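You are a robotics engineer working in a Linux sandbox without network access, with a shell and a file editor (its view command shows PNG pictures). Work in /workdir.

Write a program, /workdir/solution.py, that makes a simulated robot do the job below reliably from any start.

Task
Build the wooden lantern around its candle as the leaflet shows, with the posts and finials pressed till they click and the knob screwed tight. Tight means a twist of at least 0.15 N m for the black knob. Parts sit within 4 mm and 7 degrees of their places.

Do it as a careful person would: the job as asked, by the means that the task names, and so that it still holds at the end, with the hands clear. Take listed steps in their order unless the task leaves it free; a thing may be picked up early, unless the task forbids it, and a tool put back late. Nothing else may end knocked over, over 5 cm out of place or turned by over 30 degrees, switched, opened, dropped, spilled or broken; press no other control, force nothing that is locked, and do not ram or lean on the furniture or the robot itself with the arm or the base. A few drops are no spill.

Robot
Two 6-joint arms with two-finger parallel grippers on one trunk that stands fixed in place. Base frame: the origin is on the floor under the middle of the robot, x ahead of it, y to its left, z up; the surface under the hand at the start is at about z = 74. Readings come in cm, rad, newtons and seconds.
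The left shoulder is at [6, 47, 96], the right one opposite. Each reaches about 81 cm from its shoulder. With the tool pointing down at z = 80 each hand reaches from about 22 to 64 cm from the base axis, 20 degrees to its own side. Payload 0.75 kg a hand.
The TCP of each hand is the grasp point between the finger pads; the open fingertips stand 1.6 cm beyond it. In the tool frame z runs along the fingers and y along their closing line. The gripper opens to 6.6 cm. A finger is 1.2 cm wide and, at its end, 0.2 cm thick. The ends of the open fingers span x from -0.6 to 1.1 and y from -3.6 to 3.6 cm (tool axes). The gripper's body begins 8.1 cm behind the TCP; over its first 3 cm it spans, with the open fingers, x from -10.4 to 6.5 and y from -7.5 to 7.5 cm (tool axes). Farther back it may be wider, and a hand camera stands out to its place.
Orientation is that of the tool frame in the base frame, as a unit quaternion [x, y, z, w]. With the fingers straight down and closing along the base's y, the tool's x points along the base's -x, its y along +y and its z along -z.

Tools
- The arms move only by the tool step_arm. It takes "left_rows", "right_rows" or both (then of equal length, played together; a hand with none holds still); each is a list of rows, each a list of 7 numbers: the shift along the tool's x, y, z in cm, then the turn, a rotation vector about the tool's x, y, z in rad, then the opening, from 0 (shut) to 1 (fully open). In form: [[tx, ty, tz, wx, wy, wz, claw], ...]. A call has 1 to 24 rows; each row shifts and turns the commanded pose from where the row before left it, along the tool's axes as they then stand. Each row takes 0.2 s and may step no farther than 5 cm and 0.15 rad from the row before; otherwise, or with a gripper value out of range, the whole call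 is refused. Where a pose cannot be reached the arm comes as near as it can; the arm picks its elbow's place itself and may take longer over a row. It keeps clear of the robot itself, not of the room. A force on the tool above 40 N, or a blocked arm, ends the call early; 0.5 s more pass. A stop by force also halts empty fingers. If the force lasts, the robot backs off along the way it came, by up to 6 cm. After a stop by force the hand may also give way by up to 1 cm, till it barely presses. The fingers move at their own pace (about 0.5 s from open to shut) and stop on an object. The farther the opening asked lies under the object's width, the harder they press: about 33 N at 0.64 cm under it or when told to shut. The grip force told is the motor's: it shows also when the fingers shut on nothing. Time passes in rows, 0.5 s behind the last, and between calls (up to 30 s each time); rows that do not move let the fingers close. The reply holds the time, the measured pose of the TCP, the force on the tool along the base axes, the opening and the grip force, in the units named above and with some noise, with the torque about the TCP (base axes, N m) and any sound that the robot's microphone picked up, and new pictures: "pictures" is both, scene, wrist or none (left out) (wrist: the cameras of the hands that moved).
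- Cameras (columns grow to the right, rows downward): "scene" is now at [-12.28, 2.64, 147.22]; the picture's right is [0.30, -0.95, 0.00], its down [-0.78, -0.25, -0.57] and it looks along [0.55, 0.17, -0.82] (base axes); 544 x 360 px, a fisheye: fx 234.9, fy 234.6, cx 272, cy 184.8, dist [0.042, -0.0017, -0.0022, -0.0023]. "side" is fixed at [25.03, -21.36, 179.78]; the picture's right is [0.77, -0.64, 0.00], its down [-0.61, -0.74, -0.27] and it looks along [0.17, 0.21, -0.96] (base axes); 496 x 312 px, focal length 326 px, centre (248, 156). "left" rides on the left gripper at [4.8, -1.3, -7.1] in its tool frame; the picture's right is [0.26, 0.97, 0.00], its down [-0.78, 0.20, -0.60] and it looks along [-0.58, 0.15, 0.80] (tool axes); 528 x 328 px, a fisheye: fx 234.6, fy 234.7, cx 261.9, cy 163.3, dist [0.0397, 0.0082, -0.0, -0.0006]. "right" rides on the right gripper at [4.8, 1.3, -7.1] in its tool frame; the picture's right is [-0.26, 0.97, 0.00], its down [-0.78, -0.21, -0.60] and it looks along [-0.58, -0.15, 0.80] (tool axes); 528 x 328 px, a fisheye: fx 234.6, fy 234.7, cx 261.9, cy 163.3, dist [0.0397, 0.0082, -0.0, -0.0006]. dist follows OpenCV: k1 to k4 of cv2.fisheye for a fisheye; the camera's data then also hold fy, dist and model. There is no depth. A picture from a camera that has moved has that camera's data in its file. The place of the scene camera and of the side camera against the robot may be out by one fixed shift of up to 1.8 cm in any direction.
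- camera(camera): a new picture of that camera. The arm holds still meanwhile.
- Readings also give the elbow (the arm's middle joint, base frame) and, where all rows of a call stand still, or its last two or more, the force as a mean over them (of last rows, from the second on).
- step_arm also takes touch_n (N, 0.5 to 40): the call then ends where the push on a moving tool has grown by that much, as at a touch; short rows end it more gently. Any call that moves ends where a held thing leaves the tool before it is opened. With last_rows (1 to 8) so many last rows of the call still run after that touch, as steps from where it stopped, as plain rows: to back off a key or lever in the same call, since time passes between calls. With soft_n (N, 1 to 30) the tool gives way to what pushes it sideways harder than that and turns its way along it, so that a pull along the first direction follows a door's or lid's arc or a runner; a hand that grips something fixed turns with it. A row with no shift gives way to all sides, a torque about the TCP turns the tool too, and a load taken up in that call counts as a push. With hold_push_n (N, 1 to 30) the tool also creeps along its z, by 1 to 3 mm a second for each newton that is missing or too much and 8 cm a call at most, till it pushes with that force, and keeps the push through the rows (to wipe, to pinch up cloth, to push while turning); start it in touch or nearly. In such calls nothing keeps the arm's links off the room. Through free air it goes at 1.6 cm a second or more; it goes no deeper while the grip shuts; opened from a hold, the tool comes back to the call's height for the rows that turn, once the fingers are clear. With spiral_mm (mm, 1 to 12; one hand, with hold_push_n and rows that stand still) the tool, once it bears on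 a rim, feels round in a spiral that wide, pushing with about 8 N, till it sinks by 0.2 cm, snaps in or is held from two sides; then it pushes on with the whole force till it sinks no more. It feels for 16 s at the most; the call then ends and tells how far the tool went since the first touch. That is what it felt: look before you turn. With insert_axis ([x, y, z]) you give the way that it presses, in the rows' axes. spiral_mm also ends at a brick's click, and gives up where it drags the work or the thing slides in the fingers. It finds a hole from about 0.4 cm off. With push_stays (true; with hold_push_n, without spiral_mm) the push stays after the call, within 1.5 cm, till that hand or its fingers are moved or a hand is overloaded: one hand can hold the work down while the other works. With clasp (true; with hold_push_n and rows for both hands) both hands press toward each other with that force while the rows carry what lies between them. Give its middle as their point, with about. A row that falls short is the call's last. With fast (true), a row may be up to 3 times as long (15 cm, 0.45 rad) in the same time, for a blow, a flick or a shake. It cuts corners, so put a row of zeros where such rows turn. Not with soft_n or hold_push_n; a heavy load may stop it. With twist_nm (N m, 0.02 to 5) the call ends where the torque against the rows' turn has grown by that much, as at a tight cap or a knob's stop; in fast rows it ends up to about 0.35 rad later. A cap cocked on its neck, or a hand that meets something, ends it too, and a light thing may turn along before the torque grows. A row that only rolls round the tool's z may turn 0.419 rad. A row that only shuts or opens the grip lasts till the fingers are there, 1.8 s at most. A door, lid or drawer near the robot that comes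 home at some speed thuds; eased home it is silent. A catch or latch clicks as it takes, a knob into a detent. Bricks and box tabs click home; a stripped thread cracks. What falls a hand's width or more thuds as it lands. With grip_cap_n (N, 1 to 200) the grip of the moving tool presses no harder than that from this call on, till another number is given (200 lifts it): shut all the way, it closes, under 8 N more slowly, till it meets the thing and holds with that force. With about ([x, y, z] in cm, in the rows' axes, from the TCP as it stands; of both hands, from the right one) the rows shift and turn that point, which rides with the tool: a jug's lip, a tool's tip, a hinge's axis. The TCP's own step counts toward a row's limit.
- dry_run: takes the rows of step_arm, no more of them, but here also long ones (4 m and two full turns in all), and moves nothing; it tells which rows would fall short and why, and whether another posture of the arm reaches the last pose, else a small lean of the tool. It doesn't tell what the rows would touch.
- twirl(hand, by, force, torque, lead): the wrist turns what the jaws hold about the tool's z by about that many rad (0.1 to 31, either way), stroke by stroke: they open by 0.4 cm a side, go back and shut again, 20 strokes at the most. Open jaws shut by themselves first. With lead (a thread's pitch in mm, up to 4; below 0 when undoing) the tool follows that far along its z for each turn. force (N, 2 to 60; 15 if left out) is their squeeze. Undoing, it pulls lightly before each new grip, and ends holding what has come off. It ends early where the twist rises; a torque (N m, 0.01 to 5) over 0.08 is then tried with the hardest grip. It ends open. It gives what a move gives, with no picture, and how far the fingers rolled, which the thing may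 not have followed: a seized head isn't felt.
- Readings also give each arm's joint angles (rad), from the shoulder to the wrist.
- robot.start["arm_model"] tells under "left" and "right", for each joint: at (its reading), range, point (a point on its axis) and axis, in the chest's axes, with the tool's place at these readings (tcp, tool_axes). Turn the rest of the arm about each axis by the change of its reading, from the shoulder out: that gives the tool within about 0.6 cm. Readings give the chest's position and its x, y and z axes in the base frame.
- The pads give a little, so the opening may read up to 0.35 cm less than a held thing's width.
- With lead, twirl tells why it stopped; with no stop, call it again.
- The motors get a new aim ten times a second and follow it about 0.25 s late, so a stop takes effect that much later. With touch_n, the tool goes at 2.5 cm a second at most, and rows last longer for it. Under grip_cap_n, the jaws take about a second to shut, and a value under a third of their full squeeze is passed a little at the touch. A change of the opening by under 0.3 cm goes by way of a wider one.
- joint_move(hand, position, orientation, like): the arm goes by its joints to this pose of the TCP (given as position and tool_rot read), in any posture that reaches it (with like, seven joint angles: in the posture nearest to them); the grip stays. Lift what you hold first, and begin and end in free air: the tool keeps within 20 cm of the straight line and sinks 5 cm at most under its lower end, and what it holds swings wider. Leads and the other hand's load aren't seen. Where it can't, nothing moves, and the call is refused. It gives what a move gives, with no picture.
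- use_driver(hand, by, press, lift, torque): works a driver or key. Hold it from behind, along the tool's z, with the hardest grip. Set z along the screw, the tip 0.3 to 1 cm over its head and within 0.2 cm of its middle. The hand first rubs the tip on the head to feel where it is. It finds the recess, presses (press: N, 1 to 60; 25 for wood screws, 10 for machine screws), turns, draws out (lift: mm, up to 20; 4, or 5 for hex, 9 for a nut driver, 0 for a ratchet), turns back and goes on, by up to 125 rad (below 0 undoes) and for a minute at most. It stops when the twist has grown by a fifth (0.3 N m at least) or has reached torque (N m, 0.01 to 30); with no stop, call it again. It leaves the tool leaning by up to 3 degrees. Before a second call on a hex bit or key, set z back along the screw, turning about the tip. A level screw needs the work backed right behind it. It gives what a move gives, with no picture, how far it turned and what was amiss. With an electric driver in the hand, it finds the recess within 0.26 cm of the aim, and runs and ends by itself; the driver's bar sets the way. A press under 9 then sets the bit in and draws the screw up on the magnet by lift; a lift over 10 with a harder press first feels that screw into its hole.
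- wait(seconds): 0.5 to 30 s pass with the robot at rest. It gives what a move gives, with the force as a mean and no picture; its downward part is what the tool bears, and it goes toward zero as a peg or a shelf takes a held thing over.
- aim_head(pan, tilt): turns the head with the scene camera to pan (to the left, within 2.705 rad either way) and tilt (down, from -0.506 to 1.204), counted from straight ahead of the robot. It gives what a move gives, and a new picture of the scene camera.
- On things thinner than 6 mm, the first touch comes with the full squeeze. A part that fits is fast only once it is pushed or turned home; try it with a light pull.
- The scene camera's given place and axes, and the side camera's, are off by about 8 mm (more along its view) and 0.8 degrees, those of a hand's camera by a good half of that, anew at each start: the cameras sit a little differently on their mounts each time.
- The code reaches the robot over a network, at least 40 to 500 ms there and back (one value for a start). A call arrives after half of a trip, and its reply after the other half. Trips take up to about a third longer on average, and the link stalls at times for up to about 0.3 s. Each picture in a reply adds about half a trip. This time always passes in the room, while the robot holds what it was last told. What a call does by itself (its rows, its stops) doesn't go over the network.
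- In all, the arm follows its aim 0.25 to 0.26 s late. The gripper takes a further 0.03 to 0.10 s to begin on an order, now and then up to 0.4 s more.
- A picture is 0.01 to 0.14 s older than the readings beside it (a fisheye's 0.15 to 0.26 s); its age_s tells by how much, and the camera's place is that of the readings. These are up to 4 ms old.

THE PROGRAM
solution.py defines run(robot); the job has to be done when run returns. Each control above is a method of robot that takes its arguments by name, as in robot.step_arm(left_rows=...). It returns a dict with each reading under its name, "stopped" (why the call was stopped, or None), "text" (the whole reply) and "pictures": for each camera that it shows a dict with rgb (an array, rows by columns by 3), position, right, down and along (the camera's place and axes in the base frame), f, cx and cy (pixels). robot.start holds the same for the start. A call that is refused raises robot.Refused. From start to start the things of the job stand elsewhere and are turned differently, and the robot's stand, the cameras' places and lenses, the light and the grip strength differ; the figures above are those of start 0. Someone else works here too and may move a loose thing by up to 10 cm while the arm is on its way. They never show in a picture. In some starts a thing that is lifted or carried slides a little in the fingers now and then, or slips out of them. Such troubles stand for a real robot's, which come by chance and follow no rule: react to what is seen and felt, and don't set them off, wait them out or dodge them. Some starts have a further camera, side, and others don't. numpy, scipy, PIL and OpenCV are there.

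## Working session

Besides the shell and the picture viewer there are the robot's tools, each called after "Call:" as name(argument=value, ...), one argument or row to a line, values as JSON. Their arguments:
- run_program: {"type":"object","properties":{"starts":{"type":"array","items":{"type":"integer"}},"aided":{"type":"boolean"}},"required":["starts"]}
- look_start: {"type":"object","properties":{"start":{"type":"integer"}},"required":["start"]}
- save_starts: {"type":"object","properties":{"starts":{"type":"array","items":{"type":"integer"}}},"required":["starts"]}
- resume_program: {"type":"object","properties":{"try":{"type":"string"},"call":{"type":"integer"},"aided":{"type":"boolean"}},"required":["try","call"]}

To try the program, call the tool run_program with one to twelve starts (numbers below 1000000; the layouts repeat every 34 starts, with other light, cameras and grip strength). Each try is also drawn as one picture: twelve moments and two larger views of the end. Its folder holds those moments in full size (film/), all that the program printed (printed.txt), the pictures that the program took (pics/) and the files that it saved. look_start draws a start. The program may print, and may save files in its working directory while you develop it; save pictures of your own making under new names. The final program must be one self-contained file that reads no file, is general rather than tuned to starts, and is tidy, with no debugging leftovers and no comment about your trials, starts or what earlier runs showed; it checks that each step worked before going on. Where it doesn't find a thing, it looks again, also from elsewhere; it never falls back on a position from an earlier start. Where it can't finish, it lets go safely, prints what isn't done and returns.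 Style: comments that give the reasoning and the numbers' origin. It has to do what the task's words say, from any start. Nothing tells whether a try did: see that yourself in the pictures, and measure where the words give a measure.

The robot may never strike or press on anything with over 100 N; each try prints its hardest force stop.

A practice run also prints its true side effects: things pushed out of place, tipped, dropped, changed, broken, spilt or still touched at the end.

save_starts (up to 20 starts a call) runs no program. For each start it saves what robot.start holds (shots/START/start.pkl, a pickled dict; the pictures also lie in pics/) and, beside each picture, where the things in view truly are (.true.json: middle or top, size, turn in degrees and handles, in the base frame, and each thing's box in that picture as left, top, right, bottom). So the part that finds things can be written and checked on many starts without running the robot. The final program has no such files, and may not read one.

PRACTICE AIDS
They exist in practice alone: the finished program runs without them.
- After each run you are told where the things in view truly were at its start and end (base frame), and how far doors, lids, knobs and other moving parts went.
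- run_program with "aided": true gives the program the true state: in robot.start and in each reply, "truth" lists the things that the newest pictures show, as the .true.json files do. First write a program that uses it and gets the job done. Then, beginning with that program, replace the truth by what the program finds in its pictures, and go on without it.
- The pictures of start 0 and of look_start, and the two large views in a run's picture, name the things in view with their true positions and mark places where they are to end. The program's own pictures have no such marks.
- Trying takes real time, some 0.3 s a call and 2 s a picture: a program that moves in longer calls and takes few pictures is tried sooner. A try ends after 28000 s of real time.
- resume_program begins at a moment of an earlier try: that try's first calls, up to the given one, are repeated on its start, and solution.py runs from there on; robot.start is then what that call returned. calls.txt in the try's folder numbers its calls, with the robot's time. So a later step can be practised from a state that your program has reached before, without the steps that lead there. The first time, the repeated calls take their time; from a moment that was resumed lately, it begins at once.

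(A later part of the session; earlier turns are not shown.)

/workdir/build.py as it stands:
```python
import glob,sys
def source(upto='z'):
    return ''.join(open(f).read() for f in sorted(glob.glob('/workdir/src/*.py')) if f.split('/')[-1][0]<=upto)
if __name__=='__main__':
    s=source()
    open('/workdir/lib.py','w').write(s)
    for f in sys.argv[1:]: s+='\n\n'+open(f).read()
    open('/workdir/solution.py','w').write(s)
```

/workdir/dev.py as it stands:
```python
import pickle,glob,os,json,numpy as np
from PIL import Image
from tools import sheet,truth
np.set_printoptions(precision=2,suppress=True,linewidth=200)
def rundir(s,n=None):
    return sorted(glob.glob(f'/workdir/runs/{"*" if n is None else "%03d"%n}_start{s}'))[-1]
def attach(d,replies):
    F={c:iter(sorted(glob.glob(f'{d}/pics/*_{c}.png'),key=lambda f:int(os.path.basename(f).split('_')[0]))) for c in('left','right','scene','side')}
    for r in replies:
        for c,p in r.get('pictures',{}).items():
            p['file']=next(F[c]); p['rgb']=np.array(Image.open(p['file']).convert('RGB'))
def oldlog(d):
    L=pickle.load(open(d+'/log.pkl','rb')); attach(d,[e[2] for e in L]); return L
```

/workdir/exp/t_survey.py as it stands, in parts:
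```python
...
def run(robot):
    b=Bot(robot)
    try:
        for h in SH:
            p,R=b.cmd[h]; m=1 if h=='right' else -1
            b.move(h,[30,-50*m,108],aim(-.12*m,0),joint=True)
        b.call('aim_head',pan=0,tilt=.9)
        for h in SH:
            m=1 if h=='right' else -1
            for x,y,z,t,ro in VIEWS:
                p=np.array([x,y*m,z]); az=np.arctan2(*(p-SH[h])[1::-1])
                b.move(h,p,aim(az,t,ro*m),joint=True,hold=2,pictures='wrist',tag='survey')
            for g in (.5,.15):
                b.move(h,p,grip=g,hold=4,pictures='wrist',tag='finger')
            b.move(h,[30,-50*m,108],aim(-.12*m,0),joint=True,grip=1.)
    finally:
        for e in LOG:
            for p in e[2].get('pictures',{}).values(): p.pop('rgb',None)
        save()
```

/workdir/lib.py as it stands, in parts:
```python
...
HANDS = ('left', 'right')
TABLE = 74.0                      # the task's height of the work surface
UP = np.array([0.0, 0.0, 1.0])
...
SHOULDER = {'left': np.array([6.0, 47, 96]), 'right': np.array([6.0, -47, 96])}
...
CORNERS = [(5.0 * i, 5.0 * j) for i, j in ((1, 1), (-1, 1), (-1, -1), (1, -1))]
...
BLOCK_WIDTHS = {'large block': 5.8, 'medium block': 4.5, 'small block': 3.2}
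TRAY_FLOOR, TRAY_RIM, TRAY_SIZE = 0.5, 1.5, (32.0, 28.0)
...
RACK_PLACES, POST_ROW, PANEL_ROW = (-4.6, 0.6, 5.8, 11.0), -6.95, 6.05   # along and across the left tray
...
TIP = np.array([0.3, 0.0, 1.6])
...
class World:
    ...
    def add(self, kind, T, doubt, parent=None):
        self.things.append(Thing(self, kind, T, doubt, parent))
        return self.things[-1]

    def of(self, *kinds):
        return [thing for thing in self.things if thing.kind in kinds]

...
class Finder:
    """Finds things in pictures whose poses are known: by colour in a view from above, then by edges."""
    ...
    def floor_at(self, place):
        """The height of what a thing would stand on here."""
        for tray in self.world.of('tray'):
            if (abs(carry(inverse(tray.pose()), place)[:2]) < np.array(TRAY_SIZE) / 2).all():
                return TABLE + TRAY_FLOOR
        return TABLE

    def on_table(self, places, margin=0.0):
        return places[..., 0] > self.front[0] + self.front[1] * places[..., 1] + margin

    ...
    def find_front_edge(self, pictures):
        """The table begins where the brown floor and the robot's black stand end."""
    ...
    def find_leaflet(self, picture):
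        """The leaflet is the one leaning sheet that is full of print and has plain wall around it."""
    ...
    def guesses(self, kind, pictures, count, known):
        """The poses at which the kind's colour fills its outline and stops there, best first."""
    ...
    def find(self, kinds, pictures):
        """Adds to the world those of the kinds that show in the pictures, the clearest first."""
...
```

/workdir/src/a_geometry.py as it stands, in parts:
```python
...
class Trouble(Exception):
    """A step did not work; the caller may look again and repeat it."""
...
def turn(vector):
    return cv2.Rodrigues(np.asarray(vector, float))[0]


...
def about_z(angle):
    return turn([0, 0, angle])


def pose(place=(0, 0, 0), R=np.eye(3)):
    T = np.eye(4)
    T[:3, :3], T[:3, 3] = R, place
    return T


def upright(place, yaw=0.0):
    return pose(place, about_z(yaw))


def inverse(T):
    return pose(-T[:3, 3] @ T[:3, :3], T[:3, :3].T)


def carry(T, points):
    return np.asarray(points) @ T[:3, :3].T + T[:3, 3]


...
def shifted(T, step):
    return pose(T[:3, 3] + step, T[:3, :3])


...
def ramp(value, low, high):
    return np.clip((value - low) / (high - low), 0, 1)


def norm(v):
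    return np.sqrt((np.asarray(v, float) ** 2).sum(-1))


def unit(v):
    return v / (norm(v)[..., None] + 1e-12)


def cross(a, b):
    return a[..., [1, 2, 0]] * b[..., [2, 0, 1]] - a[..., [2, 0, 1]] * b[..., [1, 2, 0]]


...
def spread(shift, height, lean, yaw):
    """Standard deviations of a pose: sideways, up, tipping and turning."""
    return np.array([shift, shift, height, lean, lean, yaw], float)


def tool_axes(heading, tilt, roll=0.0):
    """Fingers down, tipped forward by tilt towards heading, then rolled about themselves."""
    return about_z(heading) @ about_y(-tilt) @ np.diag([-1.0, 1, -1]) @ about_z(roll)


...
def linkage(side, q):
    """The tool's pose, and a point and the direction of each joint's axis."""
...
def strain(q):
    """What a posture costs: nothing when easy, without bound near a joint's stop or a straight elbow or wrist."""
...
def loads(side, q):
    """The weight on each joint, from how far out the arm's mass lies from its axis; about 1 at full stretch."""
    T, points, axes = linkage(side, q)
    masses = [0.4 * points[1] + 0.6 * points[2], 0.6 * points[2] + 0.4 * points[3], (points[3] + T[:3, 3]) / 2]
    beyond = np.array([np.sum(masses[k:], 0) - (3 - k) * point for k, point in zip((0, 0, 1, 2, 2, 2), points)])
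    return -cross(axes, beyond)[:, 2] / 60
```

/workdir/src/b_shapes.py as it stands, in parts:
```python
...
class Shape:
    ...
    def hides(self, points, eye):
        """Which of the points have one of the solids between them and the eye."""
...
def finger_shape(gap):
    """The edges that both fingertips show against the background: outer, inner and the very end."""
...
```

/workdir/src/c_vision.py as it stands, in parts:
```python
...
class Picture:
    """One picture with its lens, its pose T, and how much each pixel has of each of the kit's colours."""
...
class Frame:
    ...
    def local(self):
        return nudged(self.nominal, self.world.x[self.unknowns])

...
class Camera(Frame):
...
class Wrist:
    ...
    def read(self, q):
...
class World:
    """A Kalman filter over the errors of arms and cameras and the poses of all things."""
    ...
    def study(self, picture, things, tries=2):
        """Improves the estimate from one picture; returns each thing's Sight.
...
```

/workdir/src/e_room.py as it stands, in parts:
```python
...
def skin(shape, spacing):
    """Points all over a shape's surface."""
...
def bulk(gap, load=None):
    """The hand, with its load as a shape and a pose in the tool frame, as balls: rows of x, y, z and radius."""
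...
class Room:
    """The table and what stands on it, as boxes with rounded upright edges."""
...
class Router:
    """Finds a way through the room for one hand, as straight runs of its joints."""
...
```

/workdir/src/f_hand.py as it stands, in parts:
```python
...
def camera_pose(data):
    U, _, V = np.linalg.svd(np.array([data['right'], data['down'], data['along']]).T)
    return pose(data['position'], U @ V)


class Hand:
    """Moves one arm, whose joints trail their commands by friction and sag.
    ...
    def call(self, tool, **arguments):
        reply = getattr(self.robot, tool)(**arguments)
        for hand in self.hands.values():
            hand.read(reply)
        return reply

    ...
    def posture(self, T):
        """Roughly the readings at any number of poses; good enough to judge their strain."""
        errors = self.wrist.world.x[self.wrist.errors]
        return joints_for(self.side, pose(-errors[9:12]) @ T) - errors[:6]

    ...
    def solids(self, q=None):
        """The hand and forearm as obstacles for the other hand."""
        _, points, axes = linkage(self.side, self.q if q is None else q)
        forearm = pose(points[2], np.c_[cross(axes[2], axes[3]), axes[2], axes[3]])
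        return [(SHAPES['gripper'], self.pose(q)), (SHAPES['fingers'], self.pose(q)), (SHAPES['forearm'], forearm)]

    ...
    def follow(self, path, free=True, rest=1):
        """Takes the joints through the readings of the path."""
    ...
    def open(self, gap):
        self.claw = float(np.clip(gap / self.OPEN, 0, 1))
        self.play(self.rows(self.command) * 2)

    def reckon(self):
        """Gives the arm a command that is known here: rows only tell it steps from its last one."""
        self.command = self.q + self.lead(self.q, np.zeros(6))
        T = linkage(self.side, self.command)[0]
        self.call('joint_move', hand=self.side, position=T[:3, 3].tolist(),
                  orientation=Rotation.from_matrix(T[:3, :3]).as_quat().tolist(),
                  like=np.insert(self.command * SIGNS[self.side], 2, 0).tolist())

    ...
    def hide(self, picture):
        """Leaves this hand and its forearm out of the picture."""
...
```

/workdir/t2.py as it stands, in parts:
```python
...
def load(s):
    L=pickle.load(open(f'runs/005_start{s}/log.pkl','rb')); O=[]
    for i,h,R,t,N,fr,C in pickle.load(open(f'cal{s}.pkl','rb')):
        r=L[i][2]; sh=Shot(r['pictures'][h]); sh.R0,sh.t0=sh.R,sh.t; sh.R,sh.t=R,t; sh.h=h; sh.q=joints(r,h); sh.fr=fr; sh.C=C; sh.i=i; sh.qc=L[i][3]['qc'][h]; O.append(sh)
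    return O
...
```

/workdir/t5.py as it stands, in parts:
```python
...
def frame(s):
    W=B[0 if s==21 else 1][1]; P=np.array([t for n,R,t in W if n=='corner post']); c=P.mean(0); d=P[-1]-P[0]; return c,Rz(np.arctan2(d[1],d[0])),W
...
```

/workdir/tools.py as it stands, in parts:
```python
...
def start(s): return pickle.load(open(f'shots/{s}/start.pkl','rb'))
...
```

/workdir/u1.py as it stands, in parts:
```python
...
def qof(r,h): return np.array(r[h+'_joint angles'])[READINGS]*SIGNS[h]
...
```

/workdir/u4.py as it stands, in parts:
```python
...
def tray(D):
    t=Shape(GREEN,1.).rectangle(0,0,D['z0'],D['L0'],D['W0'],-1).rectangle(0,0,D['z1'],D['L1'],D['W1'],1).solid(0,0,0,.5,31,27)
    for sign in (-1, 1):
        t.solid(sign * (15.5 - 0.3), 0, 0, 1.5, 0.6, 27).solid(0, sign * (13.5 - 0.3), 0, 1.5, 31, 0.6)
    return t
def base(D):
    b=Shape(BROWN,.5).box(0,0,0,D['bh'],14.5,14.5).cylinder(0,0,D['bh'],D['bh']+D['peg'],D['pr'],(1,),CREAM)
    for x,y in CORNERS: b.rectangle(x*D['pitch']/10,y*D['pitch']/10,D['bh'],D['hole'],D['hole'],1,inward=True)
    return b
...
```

```bash
cd /workdir; export OMP_NUM_THREADS=1 OPENBLAS_NUM_THREADS=1; cat > u17.py <<'E'
from u1 import *
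X=[];Y=[];LD=[];S=[]
for s in range(34,46):
    L=pickle.load(open(rundir(s)+'/log.pkl','rb'))
    for name,k,r,ex in L[1:]:
        for h in HANDS:
            if h+'_rows' in k and h+'_mean force' in r:
                q=qof(r,h); T,p,a=linkage(h,q); F=np.array(r[h+'_mean force']); M=np.array(r[h+'_torque'])
                tau=(cross(a,T[:3,3]-p)/100)@F+a@M
                X.append(ex['qc'][h]-q);Y.append(tau);LD.append(loads(h,q));S.append(s*2+(h=='left'))
X,Y,LD,S=map(np.array,(X,Y,LD,S)); print(X.shape)
for j in range(6):
    A=np.c_[X[:,j],LD[:,j],S[:,None]==np.unique(S)]; c=np.linalg.lstsq(A,Y[:,j],rcond=None)[0]; print(j,c[:2],'res',(A@c-Y[:,j]).std().round(3),'std',Y[:,j].std().round(3),X[:,j].std().round(4),np.percentile(Y[:,j],[5,50,95]))
print(L[5][2]['text'])
for f in glob.glob('runs/00[678]*/printed.txt'): print(open(f).read()[:1500])
E
python u17.py
```

```text
(240, 6)
0 [1.97 0.  ] res 0.121 std 0.125 0.0057 [-0.22 -0.02  0.2 ]
1 [3.01 0.49] res 0.254 std 0.294 0.0126 [-0.5   0.18  0.61]
2 [-186.84   -8.09] res 1.183 std 1.83 0.0075 [-2.47 -1.49  2.36]
3 [-1.47 12.21] res 0.059 std 0.061 0.0155 [-0.12 -0.    0.09]
4 [-111.83   -7.43] res 1.061 std 1.256 0.0051 [-1.86 -0.96  1.59]
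5 [-1.75 -0.  ] res 0.028 std 0.034 0.0114 [-0.05 -0.    0.06]
time: 11.5
left_position: [33.8, 26.18, 97.86]
left_tool_rot: [-0.124, 0.992, 0.001, -0.003]
left_ft_force: [-4.7, 4.0, -1.7]
left_mean force: [-4.47, 2.8, -0.76]
left_torque: [0.07, 0.23, 0.0]
left_finger_gap: 6.59
left_finger_force: 0.0
left_joint angles: [0.642, 0.0, 0.0, 1.847, 0.003, 1.3, 0.888]
left_elbow: [10.71, 43.56, 125.88]
right_position: [30.19, -50.14, 107.77]
right_tool_rot: [0.06, 0.998, 0.007, 0.0]
right_ft_force: [4.1, -0.1, 0.5]
right_mean force: [4.21, -0.11, 1.56]
right_torque: [-0.11, -0.11, 0.0]
right_finger_gap: 6.6
right_finger_force: 0.0
right_joint angles: [-0.14, -0.377, 0.0, 1.894, 0.014, 1.628, -0.019]
right_elbow: [0.42, -46.4, 126.03]
left joints allow a turn about the tool's z of: [3.84, -2.094]
chest position: [-0.0, 0.0, 96.0]
chest axes: [[1.0, 0.0, 0.0], [0.0, 1.0, 0.0], [0.0, 0.0, 1.0]]
head pan, tilt: [0.0, 0.901]
[46.9  7.7 75.3]
UNREACHABLE left [ 56.9   7.7 100. ]
z 5.4 [56.9   7.57 76.62] F [-3.96, 2.79, 2.64] cmd [56.9  7.7 76.2] [  3.   3.   9.  -8. -14.   6.] [([46.9, 7.7, 75.3], -176.0, 0)]
drag 7.7 [54.1   8.67 76.25] F [12.08, -6.7, 0.9] cmd [52.9  7.7 76.2] [-23.  -7.  14.  -9.  -1.   3.] [([45.3, 7.9, 75.3], -174.0, 0)]
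drag 10.1 [50.43  8.62 76.38] F [11.14, -5.94, 1.29] cmd [48.9  7.7 76.2] [-28.  -8.  20.  -8.  -2.   1.] [([41.7, 8.0, 75.3], -175.0, 0)]
drag 12.7 [46.56  8.61 76.42] F [10.28, -4.88, 1.57] cmd [44.9  7.7 76.2] [-31.  -7.  20. -12.  -4.   5.] [([37.9, 7.8, 75.3], -173.0, 0)]
up 14.7 [46.95  8.03 88.69] F [0.49, -0.91, -3.79] cmd [46.9  7.7 90. ] [ -4. -26.   7.  -2. -12.  -5.] [([37.5, 7.8, 75.3], -173.0, 0)]

[55.5 -8.3 75.3]
z 6.4 [52.63 -8.21 79.54] F [1.63, 1.05, 2.39] cmd [52.5 -8.3 79. ] [  2.   4.  11.  -9. -13.   3.] [([55.5, -8.3, 75.3], -100.0, 0)]
z 8.1 [52.65 -8.18 78.55] F [1.56, 0.94, 2.5] cmd [52.5 -8.3 78. ] [  2.   3.  13.  -9. -14.   3.] [([55.5, -8.3, 75.3], -100.0, 0)]
z 9.9 [52.62 -8.2  77.68] F [-3.12, -3.07, 6.21] cmd [52.5 -8.3 77. ] [  1.   8.   8.  -5. -13.   0.] [([55.5, -8.3, 75.3], -100.0, 0)]
z 11.7 [52.81 -8.06 77.67] F [-10.04, -8.69, 16.54] cmd [52.5 -8.3 76. ] [  2.  25.   9.  -8. -19.   3.] [([55.5, -8.3, 75.3], -100.0, 0)]
z 13.4 [53.17 -7.73 77.66] F [-11.91, -9.83, 22.81] cmd [52.5 -8.3 75. ] [  1.  37.  16.  -7. -19.   1.] [([55.5, -8.3, 75.3], -100.0, 0)]
z 15.2 [53.42 -7.5  77.63] F [-14.79, -12.65, 28.86] cmd [52.5 -8.3 74. ] [  1.  53.  16.  -7. -20.   0.] [([55.5, -8.3, 75.3], -100.0, 0)]
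drag 17.5 [52.42 -7.96 77.7 ] F [14.71, 7.9, 17.44] cmd [49.5 -8.3 74. ] [29. 38. 41. -2. 13.  8.] [([55.5, -8.4, 75.3], -100.0, 0)]
drag 20.2 [50.33 -8.64 77.69] F [15.65, 5.9, 18.45] cmd [46.5 -8.3 74. ] [49. 38. 46.  3.  9.  9.] [([55.3, -8.4, 75.3], -100.0, 0)]
drag 22.7 [45.21 -8.18 75.71] F [6.84, 0.8, 16.54] cmd [43.5 -8.3 74. ] [21. 18. 25.  2. -3.  7.] [([54.8, -8.4, 75.6], -101.0, 2)]
up 25.3 [43.26 -8.59 88.74] F [0.27, 0.26, -3.59] cmd [43.5 -8.3 90. ] [  1. -18.  -8.  -2.  -1.  -0.] [([54.9, -8.5, 75.3], -101.0, 0)]

[51.  -1.7 75.3]
hover 4.7 [49.22 -3.56 81.47] F [-2.3, -2.2, 2.2] [-0.25, -0.06, 2.11] cmd [49.238 -3.474 81.   ] None
[3] step_arm None stopped=stopped in row 3 (right hand): the force on the tool changed by as much as was asked; the commanded pose now lies on the row's line, as far along as the tool got ["stopped in row 3 (right hand): the force on the tool changed by as much as was asked; the commanded pose now lies on the row's line, as far along as the tool got"]
touch 6.6 [49.1  -3.7  79.15] F [-0.3, -0.5, -1.4] None cmd [49.238 -3.474 81.   ] stopped in row 3 (right hand): the force on the tool changed by as much as was asked; the commanded pose now lies on the row's line, as far along as the tool got
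still 8.1 [49.11 -3.7  79.18] F [5.3, 5.5, -1.3] [3.53, 3.42, -2.08] cmd [49.238 -3.474 81.   ] None
up2 9.7 [48.89 -3.92 80.26] F [-0.3, 1.0, -4.4] [0.48, 0.86, -4.71] cmd [49.238 -3.474 81.   ] None
down2 11.4 [49.38 -3.43 80.46] F [2.0, 2.2, 1.8] [1.81, 1.7, 1.54] cmd [49.238 -3.474 81.   ] None
down .5 13.0 [49.39 -3.4  80.03] F [-1.9, -1.8, 2.4] [-1.84, -1.7, 2.69] cmd [49.238 -3.474 81.   ] None
down .5 14.7 [49.45 -3.35 79.67] F [1.7, 0.2, 3.1] [0.94, 1.03, 2.55] cmd [49.238 -3.474 81.   ] None
down .5 16.4 [49.39 -3.38 79.2 ] F [1.7, 0.5, 2.5] [1.02, 1.08, 2.34] cmd [49.238 -3.474 81.   ] None
down .5 18.0 [49.41 -3.35 78.69] F [1.8, 0.9, 1.8] [0.66, 0.58, 2.51] cmd [49.238 -3.474 81.   ] None
drag8 20.8 [41.11 -3.29 77.39] F [4.9, 5.9, -1.9] [5.16, 5.91, -1.74] 
```

```bash
cd /workdir; export OMP_NUM_THREADS=1 OPENBLAS_NUM_THREADS=1; ls runs/00[678]*; cat > u17.py <<'E'
from u1 import *
for d in ('runs/006_start13','runs/007_start20'):
    L=pickle.load(open(d+'/log.pkl','rb'))
    for name,k,r,ex in L[1:]:
        for h in HANDS:
            if h+'_rows' in k:
                q=qof(r,h); T,p,a=linkage(h,q); F=np.array(r.get(h+'_mean force',r[h+'_ft_force'])); M=np.array(r[h+'_torque'])
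                J=np.c_[cross(a,T[:3,3]-p)/100,a]
                print(h[0],((ex['qc'][h]-q)*1000).round(),(J@np.r_[F,M]).round(2),F,loads(h,q)[[1,2,4]])
E
python u17.py; tail -32 runs/008_start27/printed.txt | cut -c1-400; python - <<'E'
import pickle
s=pickle.load(open('/workdir/shots/0/start.pkl','rb')); print(s.keys()); print(s['arm_model']['left'])
E
```

```text
runs/006_start13:
calls.txt
film
film.png
log.pkl
pics
printed.txt
solution.py

runs/007_start20:
calls.txt
film
film.png
log.pkl
pics
printed.txt
solution.py

runs/008_start27:
calls.txt
film
film.png
log.pkl
pics
printed.txt
solution.py
r [  2.  -4.   7.  -2. -19.   0.] [-0.25  1.46  3.   -0.04  2.58  0.02] [-8.2 -8.8 -1.9] [1.85 0.75 0.05]
r [ 2.  9. -1. -2. -9.  3.] [ 0.08 -1.16 -0.55  0.07  0.02  0.01] [-0.25 -0.06  2.11] [1.88 0.71 0.05]
r [  2. -30.  -5.  -2.  17.   3.] [-0.07  0.75  0.44 -0.06 -0.01 -0.03] [-0.3 -0.5 -1.4] [1.89 0.7  0.05]
r [  2. -30.  -5.  -2.  17.   3.] [-0.03  0.48 -0.74  0.01 -0.78 -0.01] [ 3.53  3.42 -2.08] [1.89 0.7  0.05]
r [  2. -14.   9.  -2. -31.   2.] [ 0.19  2.57  1.15  0.01 -0.09 -0.03] [ 0.48  0.86 -4.71] [1.89 0.7  0.04]
r [  2. -14.   9.  -2.   3.   3.] [-0.06 -1.15 -1.07 -0.02 -0.39  0.01] [1.81 1.7  1.54] [1.89 0.71 0.05]
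r [  2. -23.   9.  -2.  12.   3.] [ 0.03 -1.1  -0.02  0.01  0.48  0.02] [-1.84 -1.7   2.69] [1.9  0.71 0.05]
r [  2. -28.   8.  -2.  23.   3.] [ 0.05 -1.61 -1.1  -0.01 -0.23 -0.01] [0.94 1.03 2.55] [1.9  0.7  0.05]
r [  2. -33.   2.  -2.  35.   3.] [ 0.01 -1.57 -1.12  0.04 -0.3   0.02] [1.02 1.08 2.34] [1.9  0.7  0.05]
r [  2. -42.   1.  -2.  44.   3.] [-0.02 -1.5  -0.92 -0.02 -0.12 -0.02] [0.66 0.58 2.51] [1.9  0.7  0.05]
r [-117.  112. -352.   54.  220. -147.] [-0.17 -0.29 -2.07 -0.12 -1.21 -0.03] [ 5.16  5.91 -1.74] [1.73 0.63 0.05]
r [-209.  208. -556.  110.  316. -288.] [ 0.17  0.64 -2.12  0.04 -1.36  0.04] [ 4.81  7.79 -4.2 ] [1.61 0.59 0.04]
r [-211.  270. -558.  105.  257. -286.] [ 0.15  1.32 -0.68 -0.03 -0.9  -0.04] [ 2.56  4.12 -4.39] [1.58 0.61 0.04]
r [-204.  192. -561.  122.  377. -302.] [-0.16 -2.38 -1.41 -0.12 -0.42 -0.03] [ 0.38 -0.12  4.16] [1.62 0.58 0.05]
r [-204.  192. -560.  120.  375. -302.] [-0.05  0.34  0.91 -0.03  0.38 -0.03] [-1.48 -2.44  0.12] [1.62 0.58 0.05]
r [-204.  211. -560.  115.  333. -295.] [-0.03  1.9   0.4   0.01 -0.32 -0.  ] [ 1.22  1.61 -4.73] [1.61 0.59 0.05]
r [-201.  155. -509.  117.  361. -293.] [-0.15 -0.12  1.6   0.04  1.07  0.01] [-3.16 -5.02  2.62] [1.66 0.59 0.05]
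r [-201.  153. -507.  117.  361. -293.] [-0.23 -3.01  1.93  0.03  1.92  0.02] [ -6.98 -10.81  10.6 ] [1.66 0.59 0.05]
r [-202.  309. -481.   91.  154. -264.] [-0.08  2.01  0.97 -0.05 -0.06 -0.03] [ 0.51  0.37 -4.25] [1.59 0.66 0.05]
r [-202.  319. -462.   86.   77. -260.] [ 0.06  2.12  0.89  0.06 -0.19  0.01] [ 0.55  0.95 -4.62] [1.59 0.66 0.04]
r [  4.   8. -13.  -7.  -8.  -2.] [-0.4   0.98  2.72 -0.06  2.36  0.02] [-8.  -7.5 -1.1] [1.81 0.75 0.05]
r [  2.   1.  15.  -6. -14.   2.] [-0.17 -1.27 -0.89  0.01 -0.18  0.02] [1.09 0.56 2.1 ] [1.86 0.71 0.05]
r [  1.   5.  10.  -6. -13.   3.] [-0.18 -1.58 -1.21 -0.   -0.32  0.04] [1.63 1.05 2.39] [1.87 0.69 0.05]
r [  1.   4.  12.  -6. -14.   3.] [-0.18 -1.65 -1.21  0.03 -0.31  0.03] [1.56 0.94 2.5 ] [1.87 0.69 0.05]
r [  1.   8.   6.  -7. -13.   4.] [-0.25 -2.72 -0.43  0.02  0.71  0.05] [-3.12 -3.07  6.21] [1.88 0.68 0.05]
r [  1.  26.   8.  -7. -18.   4.] [-0.14 -7.24 -0.91  0.02  1.9   0.01] [-10.04  -8.69  16.54] [1.88 0.69 0.05]
r [  1.  36.  18.  -7. -22.   2.] [  0.02 -10.71  -2.39   0.07   1.88   0.04] [-11.91  -9.83  22.81] [1.89 0.69 0.05]
r [  1.  53.  18.  -7. -23.   1.] [ -0.22 -13.71  -3.19   0.04   2.23   0.08] [-14.79 -12.65  28.86] [1.89 0.69 0.06]
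r [29. 38. 42. -2. 10.  7.] [ -2.12 -13.49 -11.21  -0.46  -4.24   0.06] [14.71  7.9  17.44] [1.84 0.68 0.06]
r [50. 38. 45.  2.  8.  9.] [ -3.43 -13.59 -11.4   -0.78  -4.14   0.06] [15.65  5.9  18.45] [1.77 0.65 0.06]
r [20. 20. 24.  5. -4.  6.] [ -2.28 -10.1   -6.86  -0.72  -1.91  -0.09] [ 6.84  0.8  16.54] [1.69 0.6  0.05]
r [  1. -19.  -6.  -1.  -4.  -1.] [ 0.03  1.68  0.87 -0.01 -0.1  -0.03] [ 0.27  0.26 -3.59] [1.57 0.7  0.04]
[46.9  7.7 75.3]
UNREACHABLE left [ 56.9   7.7 100. ]
z 5.4 [56.9   7.57 76.62] F [-3.96, 2.79, 2.64] cmd [56.9  7.7 76.2] [  3.   3.   9.  -8. -14.   6.] [([46.9, 7.7, 75.3], -176.0, 0)]
drag 7.7 [54.1   8.67 76.25] F [12.08, -6.7, 0.9] cmd [52.9  7.7 76.2] [-23.  -7.  14.  -9.  -1.   3.] [([45.3, 7.9, 75.3], -174.0, 0)]
drag 10.1 [50.43  8.62 76.38] F [11.14, -5.94, 1.29] cmd [48.9  7.7 76.2] [-28.  -8.  20.  -8.  -2.   1.] [([41.7, 8.0, 75.3], -175.0, 0)]
drag 12.7 [46.56  8.61 76.42] F [10.28, -4.88, 1.57] cmd [44.9  7.7 76.2] [-31.  -7.  20. -12.  -4.   5.] [([37.9, 7.8, 75.3], -173.0, 0)]
up 14.7 [46.95  8.03 88.69] F [0.49, -0.91, -3.79] cmd [46.9  7.7 90. ] [ -4. -26.   7.  -2. -12.  -5.] [([37.5, 7.8, 75.3], -173.0, 0)]
dict_keys(['stopped', 'text', 'time', 'left_position', 'left_tool_rot', 'left_ft_force', 'left_torque', 'left_finger_gap', 'left_finger_force', 'left_joint angles', 'left_elbow', 'right_position', 'right_tool_rot', 'right_ft_force', 'right_torque', 'right_finger_gap', 'right_finger_force', 'right_joint angles', 'right_elbow', 'chest position', 'chest axes', 'head pan, tilt', 'pictures', 'arm_model'])
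{'at': [0.91822, 0.34924, 0.0, 1.34565, -0.00035, 1.46485, 0.91368], 'range': [[-3.05433, 3.05433], [-1.81514, 1.22173], [0.0, 0.0], [0.03491, 3.10669], [-3.05433, 3.05433], [-1.8326, 2.19911], [-3.05433, 3.05433]], 'point': [[6.0, 47.0, -4.8], [6.0, 47.0, 0.0], [6.0, 47.0, 0.0], [15.63, 34.4, 26.15], [27.68, 18.63, 23.68], [33.71, 10.75, 22.44], [33.6, 10.9, 11.97]], 'axis': [[0.0, 0.0, -1.0], [0.7945, 0.6073, 0.0], [0.0, 0.0, 0.0], [0.7945, 0.6073, 0.0], [-0.6026, 0.7884, 0.1237], [0.7945, 0.6072, 0.0003], [0.0107, -0.0145, 0.9998]], 'slides': [False, False, False, False, False, False, False], 'tcp': [33.5, 11.04, 2.47], 'tool_axes': [[-0.9999, 0.0037, 0.01], [0.0039, 0.9999, 0.0145], [-0.0099, 0.0145, -0.9998]]}
```

```bash
cd /workdir
cat > src/g_bench.py <<'E'


# ---------------------------------------------------------------- looking about

LOOSE = ['dish', 'candle', 'roof', *BLOCK_WIDTHS, 'bead', 'knob'] + ['finial'] * 4   # the parts that have no rack


class Bench:
    """Both hands, and what their cameras have shown of the table."""
    # The right hand's first views, mirrored for the left: the TCP from the middle between the
    # trays, tilt and roll. The first shows both trays and the base; then the roll changes by
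    # degrees, so that each view's error is small by what the ones before have taught.
    SURVEY = [(0, -16, 27, 0.6, -2.9), (8, -40, 27, 0.6, -2.9), (-8, -52, 27, 0.5, -2.9), (-14, -10, 28, 0.5, -2.9),
              (-6, -24, 24, 0.15, -1.7), (-14, -10, 24, 0.2, -0.7), (-18, -26, 24, 0, 0.9), (-20, -46, 26, -0.2, 0)]
    CLEAR_VIEW = unit(np.array([-0.25, 0, 1]))   # in the tool frame: between the picture's top and the fingertips

    def __init__(self, robot):
        self.world, self.hands, self.head = World(), {}, None
        self.finder = Finder(self.world)
        for side in HANDS:
            self.hands[side] = Hand(robot, self.world, side, self.hands)

    def other(self, hand):
        return self.hands['left' if hand.side == 'right' else 'right']

    def placed(self, without=()):
        """Shapes and poses of all that is not in a hand."""
        return [(thing.shape, thing.pose()) for thing in self.world.things
                if thing not in without and not any(thing is hand.held for hand in self.hands.values())]

    def travel(self, hand, q):
        room = Room(self.placed() + self.other(hand).solids())
        hand.follow(Router(hand, room, hand.balls()).way(hand.q, q))

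    def aimed(self, hand, place, tilt, roll):
        """The readings for a pose that is given for the right hand, or its mirror image for the left."""
        sign = 1 if hand.side == 'right' else -1
        place = np.array(place) * [1, sign, 1]
        way = place - SHOULDER[hand.side]
        return hand.posture(pose(place, tool_axes(np.arctan2(way[1], way[0]), tilt, sign * roll)))

    def park(self, hand):
        self.travel(hand, self.aimed(hand, (30, -50, 108), 0, 0))

    def look(self, hand, tries=2):
        """Takes a picture with a hand's camera and learns from it."""
        picture = Picture(hand.call('camera', camera=hand.side)['pictures'][hand.side], hand.camera)
        if hand.gap > 3 and not hand.held:
            hand.fingers.shape = finger_shape(hand.gap)
            self.world.study(picture, [hand.fingers], 1)
        for either in self.hands.values():
            either.hide(picture)
        picture.sights = self.world.study(picture, [thing for thing in self.world.things if thing.kind not in ('leaflet', 'wall')], tries)
        return picture

    def look_with_head(self):
        data = self.hands['left'].call('aim_head', pan=0, tilt=0.9)['pictures']['scene']
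        self.head = self.head or Camera(self.world, camera_pose(data), [0.8] * 3 + [0.012] * 3)   # the task's error
        picture = Picture(data, self.head)
        for hand in self.hands.values():
            hand.hide(picture)
        return picture

    def find_trays(self):
        """Finds the large things from the head, and with them what stands in the trays' racks."""
        world, picture = self.world, self.look_with_head()
        trays, bases = (self.finder.guesses(kind, [picture], count, []) for kind, count in (('tray', 2), ('base', 1)))
        if len(trays) < 2 or not bases:
            raise Trouble('the trays and the base are not to be seen')
        rough, exact = spread(1.5, 0.02, 0.002, 0.08), spread(0.2, 0.01, 0.001, 0.005)
        left, right = (world.add('tray', T, rough) for _, T in sorted(trays, key=lambda guess: -guess[1][1, 3]))
        world.add('base', bases[0][1], rough)
        rack = world.add('rack', pose(), exact, left)
        world.add('sticks', pose(), exact, right)
        for x in RACK_PLACES:
            world.add('post', pose((x, POST_ROW, TRAY_FLOOR)), spread(0.1, 0.01, 0.006, 0.02), rack)
            world.add('panel', upright((x, PANEL_ROW, TRAY_FLOOR), np.pi / 2), spread(0.15, 0.01, 0.015, 0.015), rack)
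        world.study(picture, world.of('tray', 'base'))
        self.finder.find_leaflet(picture)
        world.add('wall', shifted(pose(right.pose()[:3, 3]), (0, -42, 0)), np.zeros(6))   # the nearest that the wall stands
        return picture

    def sweep(self):
        """Pictures of the whole table from both hands."""
        middle = np.mean([tray.pose()[:3, 3] for tray in self.world.of('tray')], 0)
        pictures = []
        for hand in self.hands.values():
            self.park(self.other(hand))
            for *offset, tilt, roll in self.SURVEY:
                q = self.aimed(hand, middle * [0.5, 0.5 if hand.side == 'right' else -0.5, 1] + [26, 0, 0] + offset, tilt, roll)
                if np.isfinite(strain(q)):
                    self.travel(hand, q)
                    pictures.append(self.look(hand, tries=8))
        return pictures

    def survey(self):
        for hand in self.hands.values():
            hand.reckon()
        for hand in self.hands.values():
            self.park(hand)
        from_head = self.find_trays()
        pictures = self.sweep() + [from_head]
        self.world.study(from_head, self.world.of('tray', 'base', 'rack', 'post', 'panel'))
        self.finder.find_front_edge(pictures)
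        self.finder.find(LOOSE, pictures)

    def viewpoint(self, hand, target, slope, keep_off=(), in_the_way=(), unlike=()):
        """A posture in which the camera looks down at the target at about this slope.

        The hand stays clear of the shapes to keep off, and of the directions that it is to be unlike.
        """
        way, mount = target - SHOULDER[hand.side], hand.camera.local()[:3, 3]
        poses = [hand.pose()] * bool((unit(carry(inverse(hand.pose()), target) - mount) @ self.CLEAR_VIEW) > 0.975)
        for swing, tilt, roll in itertools.product(np.arange(-0.9, 1, 0.3), np.arange(0, 1.3, 0.2), (0, -0.8, 0.8, -1.6, 1.6, -2.7, 2.7)):
            R = tool_axes(np.arctan2(way[1], way[0]) + swing, tilt, roll)
            poses += [pose(target - R @ (distance * self.CLEAR_VIEW + mount), R) for distance in (21, 25, 29, 34)]
        poses = np.array(poses)
        postures, eyes = hand.posture(poses), poses[:, :3, 3] + poses[:, :3, :3] @ mount
        rays, travel = unit(eyes - target), norm((postures - hand.q) * [1, 1, 1, 0.5, 0.5, 0.3])
        costs = (strain(postures) + norm(eyes - target) / 8 + 4 * (np.arcsin(rays[:, 2]) - slope) ** 2
                 + 0.3 * travel + 0.5 * (travel > 0.05))
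        for eye in unlike:
            costs += 6 * ramp(rays @ unit(eye - target), 0.8, 1)
        router = Router(hand, Room(self.placed() + list(keep_off)), bulk(hand.OPEN))
        around = target + 2.0 * np.array([(np.cos(a), np.sin(a), 0.3) for a in np.arange(8) * np.pi / 4])
        best = np.inf, None
        for k in np.argsort(costs):
            if costs[k] >= best[0]:
                break
            gap = router.gap(postures[k])
            if gap > 2.0:
                hidden = np.any([np.zeros(8), *(shape.hides(carry(inverse(T), around), carry(inverse(T), eyes[k]))
                                                for shape, T in in_the_way)], 0)
                best = min(best, (costs[k] + 0.5 * max(4 - gap, 0) + 4 * hidden.mean(), k))
        if best[1] is None:
            raise Trouble(f'the {hand.side} hand finds no place to look from')
        return postures[best[1]]
E
cat > src/h_plan.py <<'E'


# ---------------------------------------------------------------- planning grips

# For each kind: the height at which it is gripped, how far the fingertips reach beyond that, its
# width there, and how many turns about its axis leave it the same (24 stands for round).
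# The base is lifted by its centre peg and the roof by its square one.
GRIPS = {'base': (2.45, 0.35, 0.66, 24), 'dish': (0.9, 0.65, 5.8, 24), 'candle': (5.5, 1.2, 4.4, 24),
         'post': (12.6, 1.2, 2.0, 4), 'panel': (12.1, 0.7, 0.5, 2), 'roof': (3.6, 1.1, 1.15, 4),
         'bead': (0.9, 0.6, 2.3, 24), 'knob': (1.6, 1.1, 2.96, 24), 'finial': (0.8, 0.55, 1.66, 24),
         **{name: (0.7, 0.5, wide, 4) for name, wide in BLOCK_WIDTHS.items()}}
BACK_OFF = 4.0   # how far the fingers come from and go back along themselves


def hold_on(kind, tilt):
    """The fingers' pose in the part's frame. Tilting must not bring their lower corner any lower."""
    height, beyond = GRIPS[kind][:2]
    R = tool_axes(0, tilt)
    lower = beyond * np.cos(tilt) + 0.48 * abs(np.sin(tilt))   # a fingertip is 0.96 wide
    return pose((height + max(lower - beyond, 0)) * UP - R @ (TIP - beyond * UP), R)


def opening(kind):
    """The gap with which the fingers go round a part and let go of it."""
    return min(GRIPS[kind][2] + 1.4, Hand.OPEN)


def turns(count):
    return [pose(R=about_z(2 * np.pi * k / count)) for k in range(count)]


class Plan:
    """One hand takes a part with the fingers at hold, in the part's frame, and puts it at the goal."""

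    def __init__(self, cost, hand, part, hold, goal, lean):
        self.cost, self.hand, self.part, self.hold, self.goal, self.lean = cost, hand, part, hold, goal, lean

    def grasp(self):
        return self.part.pose() @ self.lean @ self.hold


class Planner:
    """Chooses hands, grips and places for the things of a bench."""

    def __init__(self, bench):
        self.bench = bench

    def easiest(self, hand, poses, rise, room, balls, limit=np.inf):
        """The cost and number of the best of these poses of the fingers, from which they also rise and back off."""
        raised, back = poses.copy(), poses @ pose(-BACK_OFF * UP)
        raised[:, 2, 3] += rise
        costs = strain(hand.posture(poses)) + (strain(hand.posture(raised)) + strain(hand.posture(back))) / 2
        best = limit, None
        for k in np.argsort(costs):
            if costs[k] >= best[0]:
                break
            gap = min(room.gap(T, balls, upward=4) for T in (poses[k], back[k]))
            cost = costs[k] + 3 * ramp(-gap, -1.5, -0.15) ** 2
            if gap > 0.15 and cost < best[0]:
                best = cost, k
        return best

    def plan(self, part, goals, entry, start=None, extra=(), upright_tool=False):
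        """The easiest way to bring a part to one of the goals, or None. It enters them from entry higher up."""
        kind, start = part.kind, part.pose() if start is None else start
        room, balls = Room(self.bench.placed([part]) + list(extra)), bulk(opening(kind))
        itself = Room([(part.shape, pose(100 * UP))])
        # A panel can lean in its rack's slot, which brings the farthest one within reach.
        leans = [0, -0.1, 0.1, -0.17, 0.17] if kind == 'panel' and part.parent else [0]
        starts = [(pose(R=turn([lean, 0, 0])), spin, 15 * abs(lean)) for lean in leans for spin in turns(GRIPS[kind][3])]
        best = Plan(np.inf, *[None] * 5)
        for tilt in [0.0] if upright_tool else sorted(np.arange(-1.05, 1.1, 0.15), key=abs):
            hold, cost = hold_on(kind, tilt), 1.5 * tilt ** 2
            for hand in self.bench.hands.values() if itself.gap(shifted(hold, 100 * UP), balls, upward=4) > 0.2 else ():
                put, goal = self.easiest(hand, np.array(goals) @ hold, entry + 1.5, room, balls, best.cost - cost)
                for penalty in sorted({penalty for *_, penalty in starts}) if goal is not None else ():
                    options = [option for option in starts if option[2] == penalty]
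                    poses = np.array([start @ lean @ spin @ hold for lean, spin, _ in options])
                    take, k = self.easiest(hand, poses, 2.5, room, balls, best.cost - cost - put - penalty)
                    if k is not None:
                        lean, spin, _ = options[k]
                        best = Plan(cost + put + penalty + take, hand, part, spin @ hold, goals[goal] @ inverse(spin), lean)
        return best if best.hand else None

    def site(self, base):
        """Where to build: the base starts too far out for an upright tool, which the knob needs."""
        finder, left = self.bench.finder, SHOULDER['left']
        small = [thing for thing in self.bench.world.of(*LOOSE) if thing.kind != 'roof']
        room = Room(self.bench.placed([base] + small))
        edge = np.pad(skin(base.shape, 2.0), ((0, 0), (0, 1)))
        edge = edge[abs(edge[:, 2] - 0.25) < 0.01] + [0, 0, 0.3, 0]
        options = []
        for place in np.mgrid[24:56:1.0, -20:20:1.0, TABLE:TABLE + 1].reshape(3, -1).T:
            far = {side: norm((place - SHOULDER[side])[:2]) for side in HANDS}
            # An upright tool reaches 49 cm easily, and the knob's height up to 53. The left hand
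            # has the rack on its side and so the finest work; the right may tilt.
            cost = 2 * max(far['left'] - 49, 0) ** 2 + max(far['right'] - 55, 0) ** 2 + 60 * max(min(far.values()) - 52, 0) ** 2
            cost += 12 * sum(norm((thing.pose()[:3, 3] - place)[:2]) < 12 for thing in small)
            # With a corner towards the left arm, its wrist turns equally little for all four panels.
            options += [(cost + 60 * off ** 2, upright(place, np.arctan2(*(place - left)[1::-1]) + np.pi / 4 + off))
                        for off in np.arange(-0.75, 0.8, 0.15)]
        best = np.inf, None
        for cost, T in sorted(options, key=lambda option: option[0]):
            if cost >= best[0]:
                break
            if finder.on_table(carry(T, [(x, y, 0) for x, y in CORNERS]), 2.5).all():   # no press may tip it over the edge
                gap = room.gap(T, edge, upward=100)
                if gap > 1.0:
                    best = min(best, (cost + 10 * max(3 - gap, 0) ** 2, T), key=lambda option: option[0])
        if best[1] is None:
            raise Trouble('there is no room to build')
        return best[1]

    def spots(self, part, extra):
        """Free places for a part on the table or in a tray, the roomiest and nearest first."""
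        finder, room = self.bench.finder, Room(self.bench.placed([part]) + list(extra))
        reach = norm(part.shape.half[:2])
        ring = np.array([(reach * np.cos(a), reach * np.sin(a), 0.6, 0) for a in np.arange(12) * np.pi / 6] + [(0, 0, 0.6, 0)])
        options = []
        for place in np.mgrid[24:60:2.0, -50:44:2.0, TABLE:TABLE + 1].reshape(3, -1).T:
            place[2] = finder.floor_at(place)
            gap = room.gap(pose(place), ring, upward=100) if finder.on_table(place, reach + 3) else 0
            if gap > 1.5:
                near = min(norm((place - shoulder)[:2]) for shoulder in SHOULDER.values())
                options.append((norm(place - part.pose()[:3, 3]) / 15 + max(4.5 - gap, 0) + max(near - 48, 0) / 4, place))
        places = []
        for _, place in sorted(options, key=lambda option: option[0]):
            if all(norm(place - other) > 5 for other in places):
                places.append(place)
        return places
E
```

```text
(no output)
```

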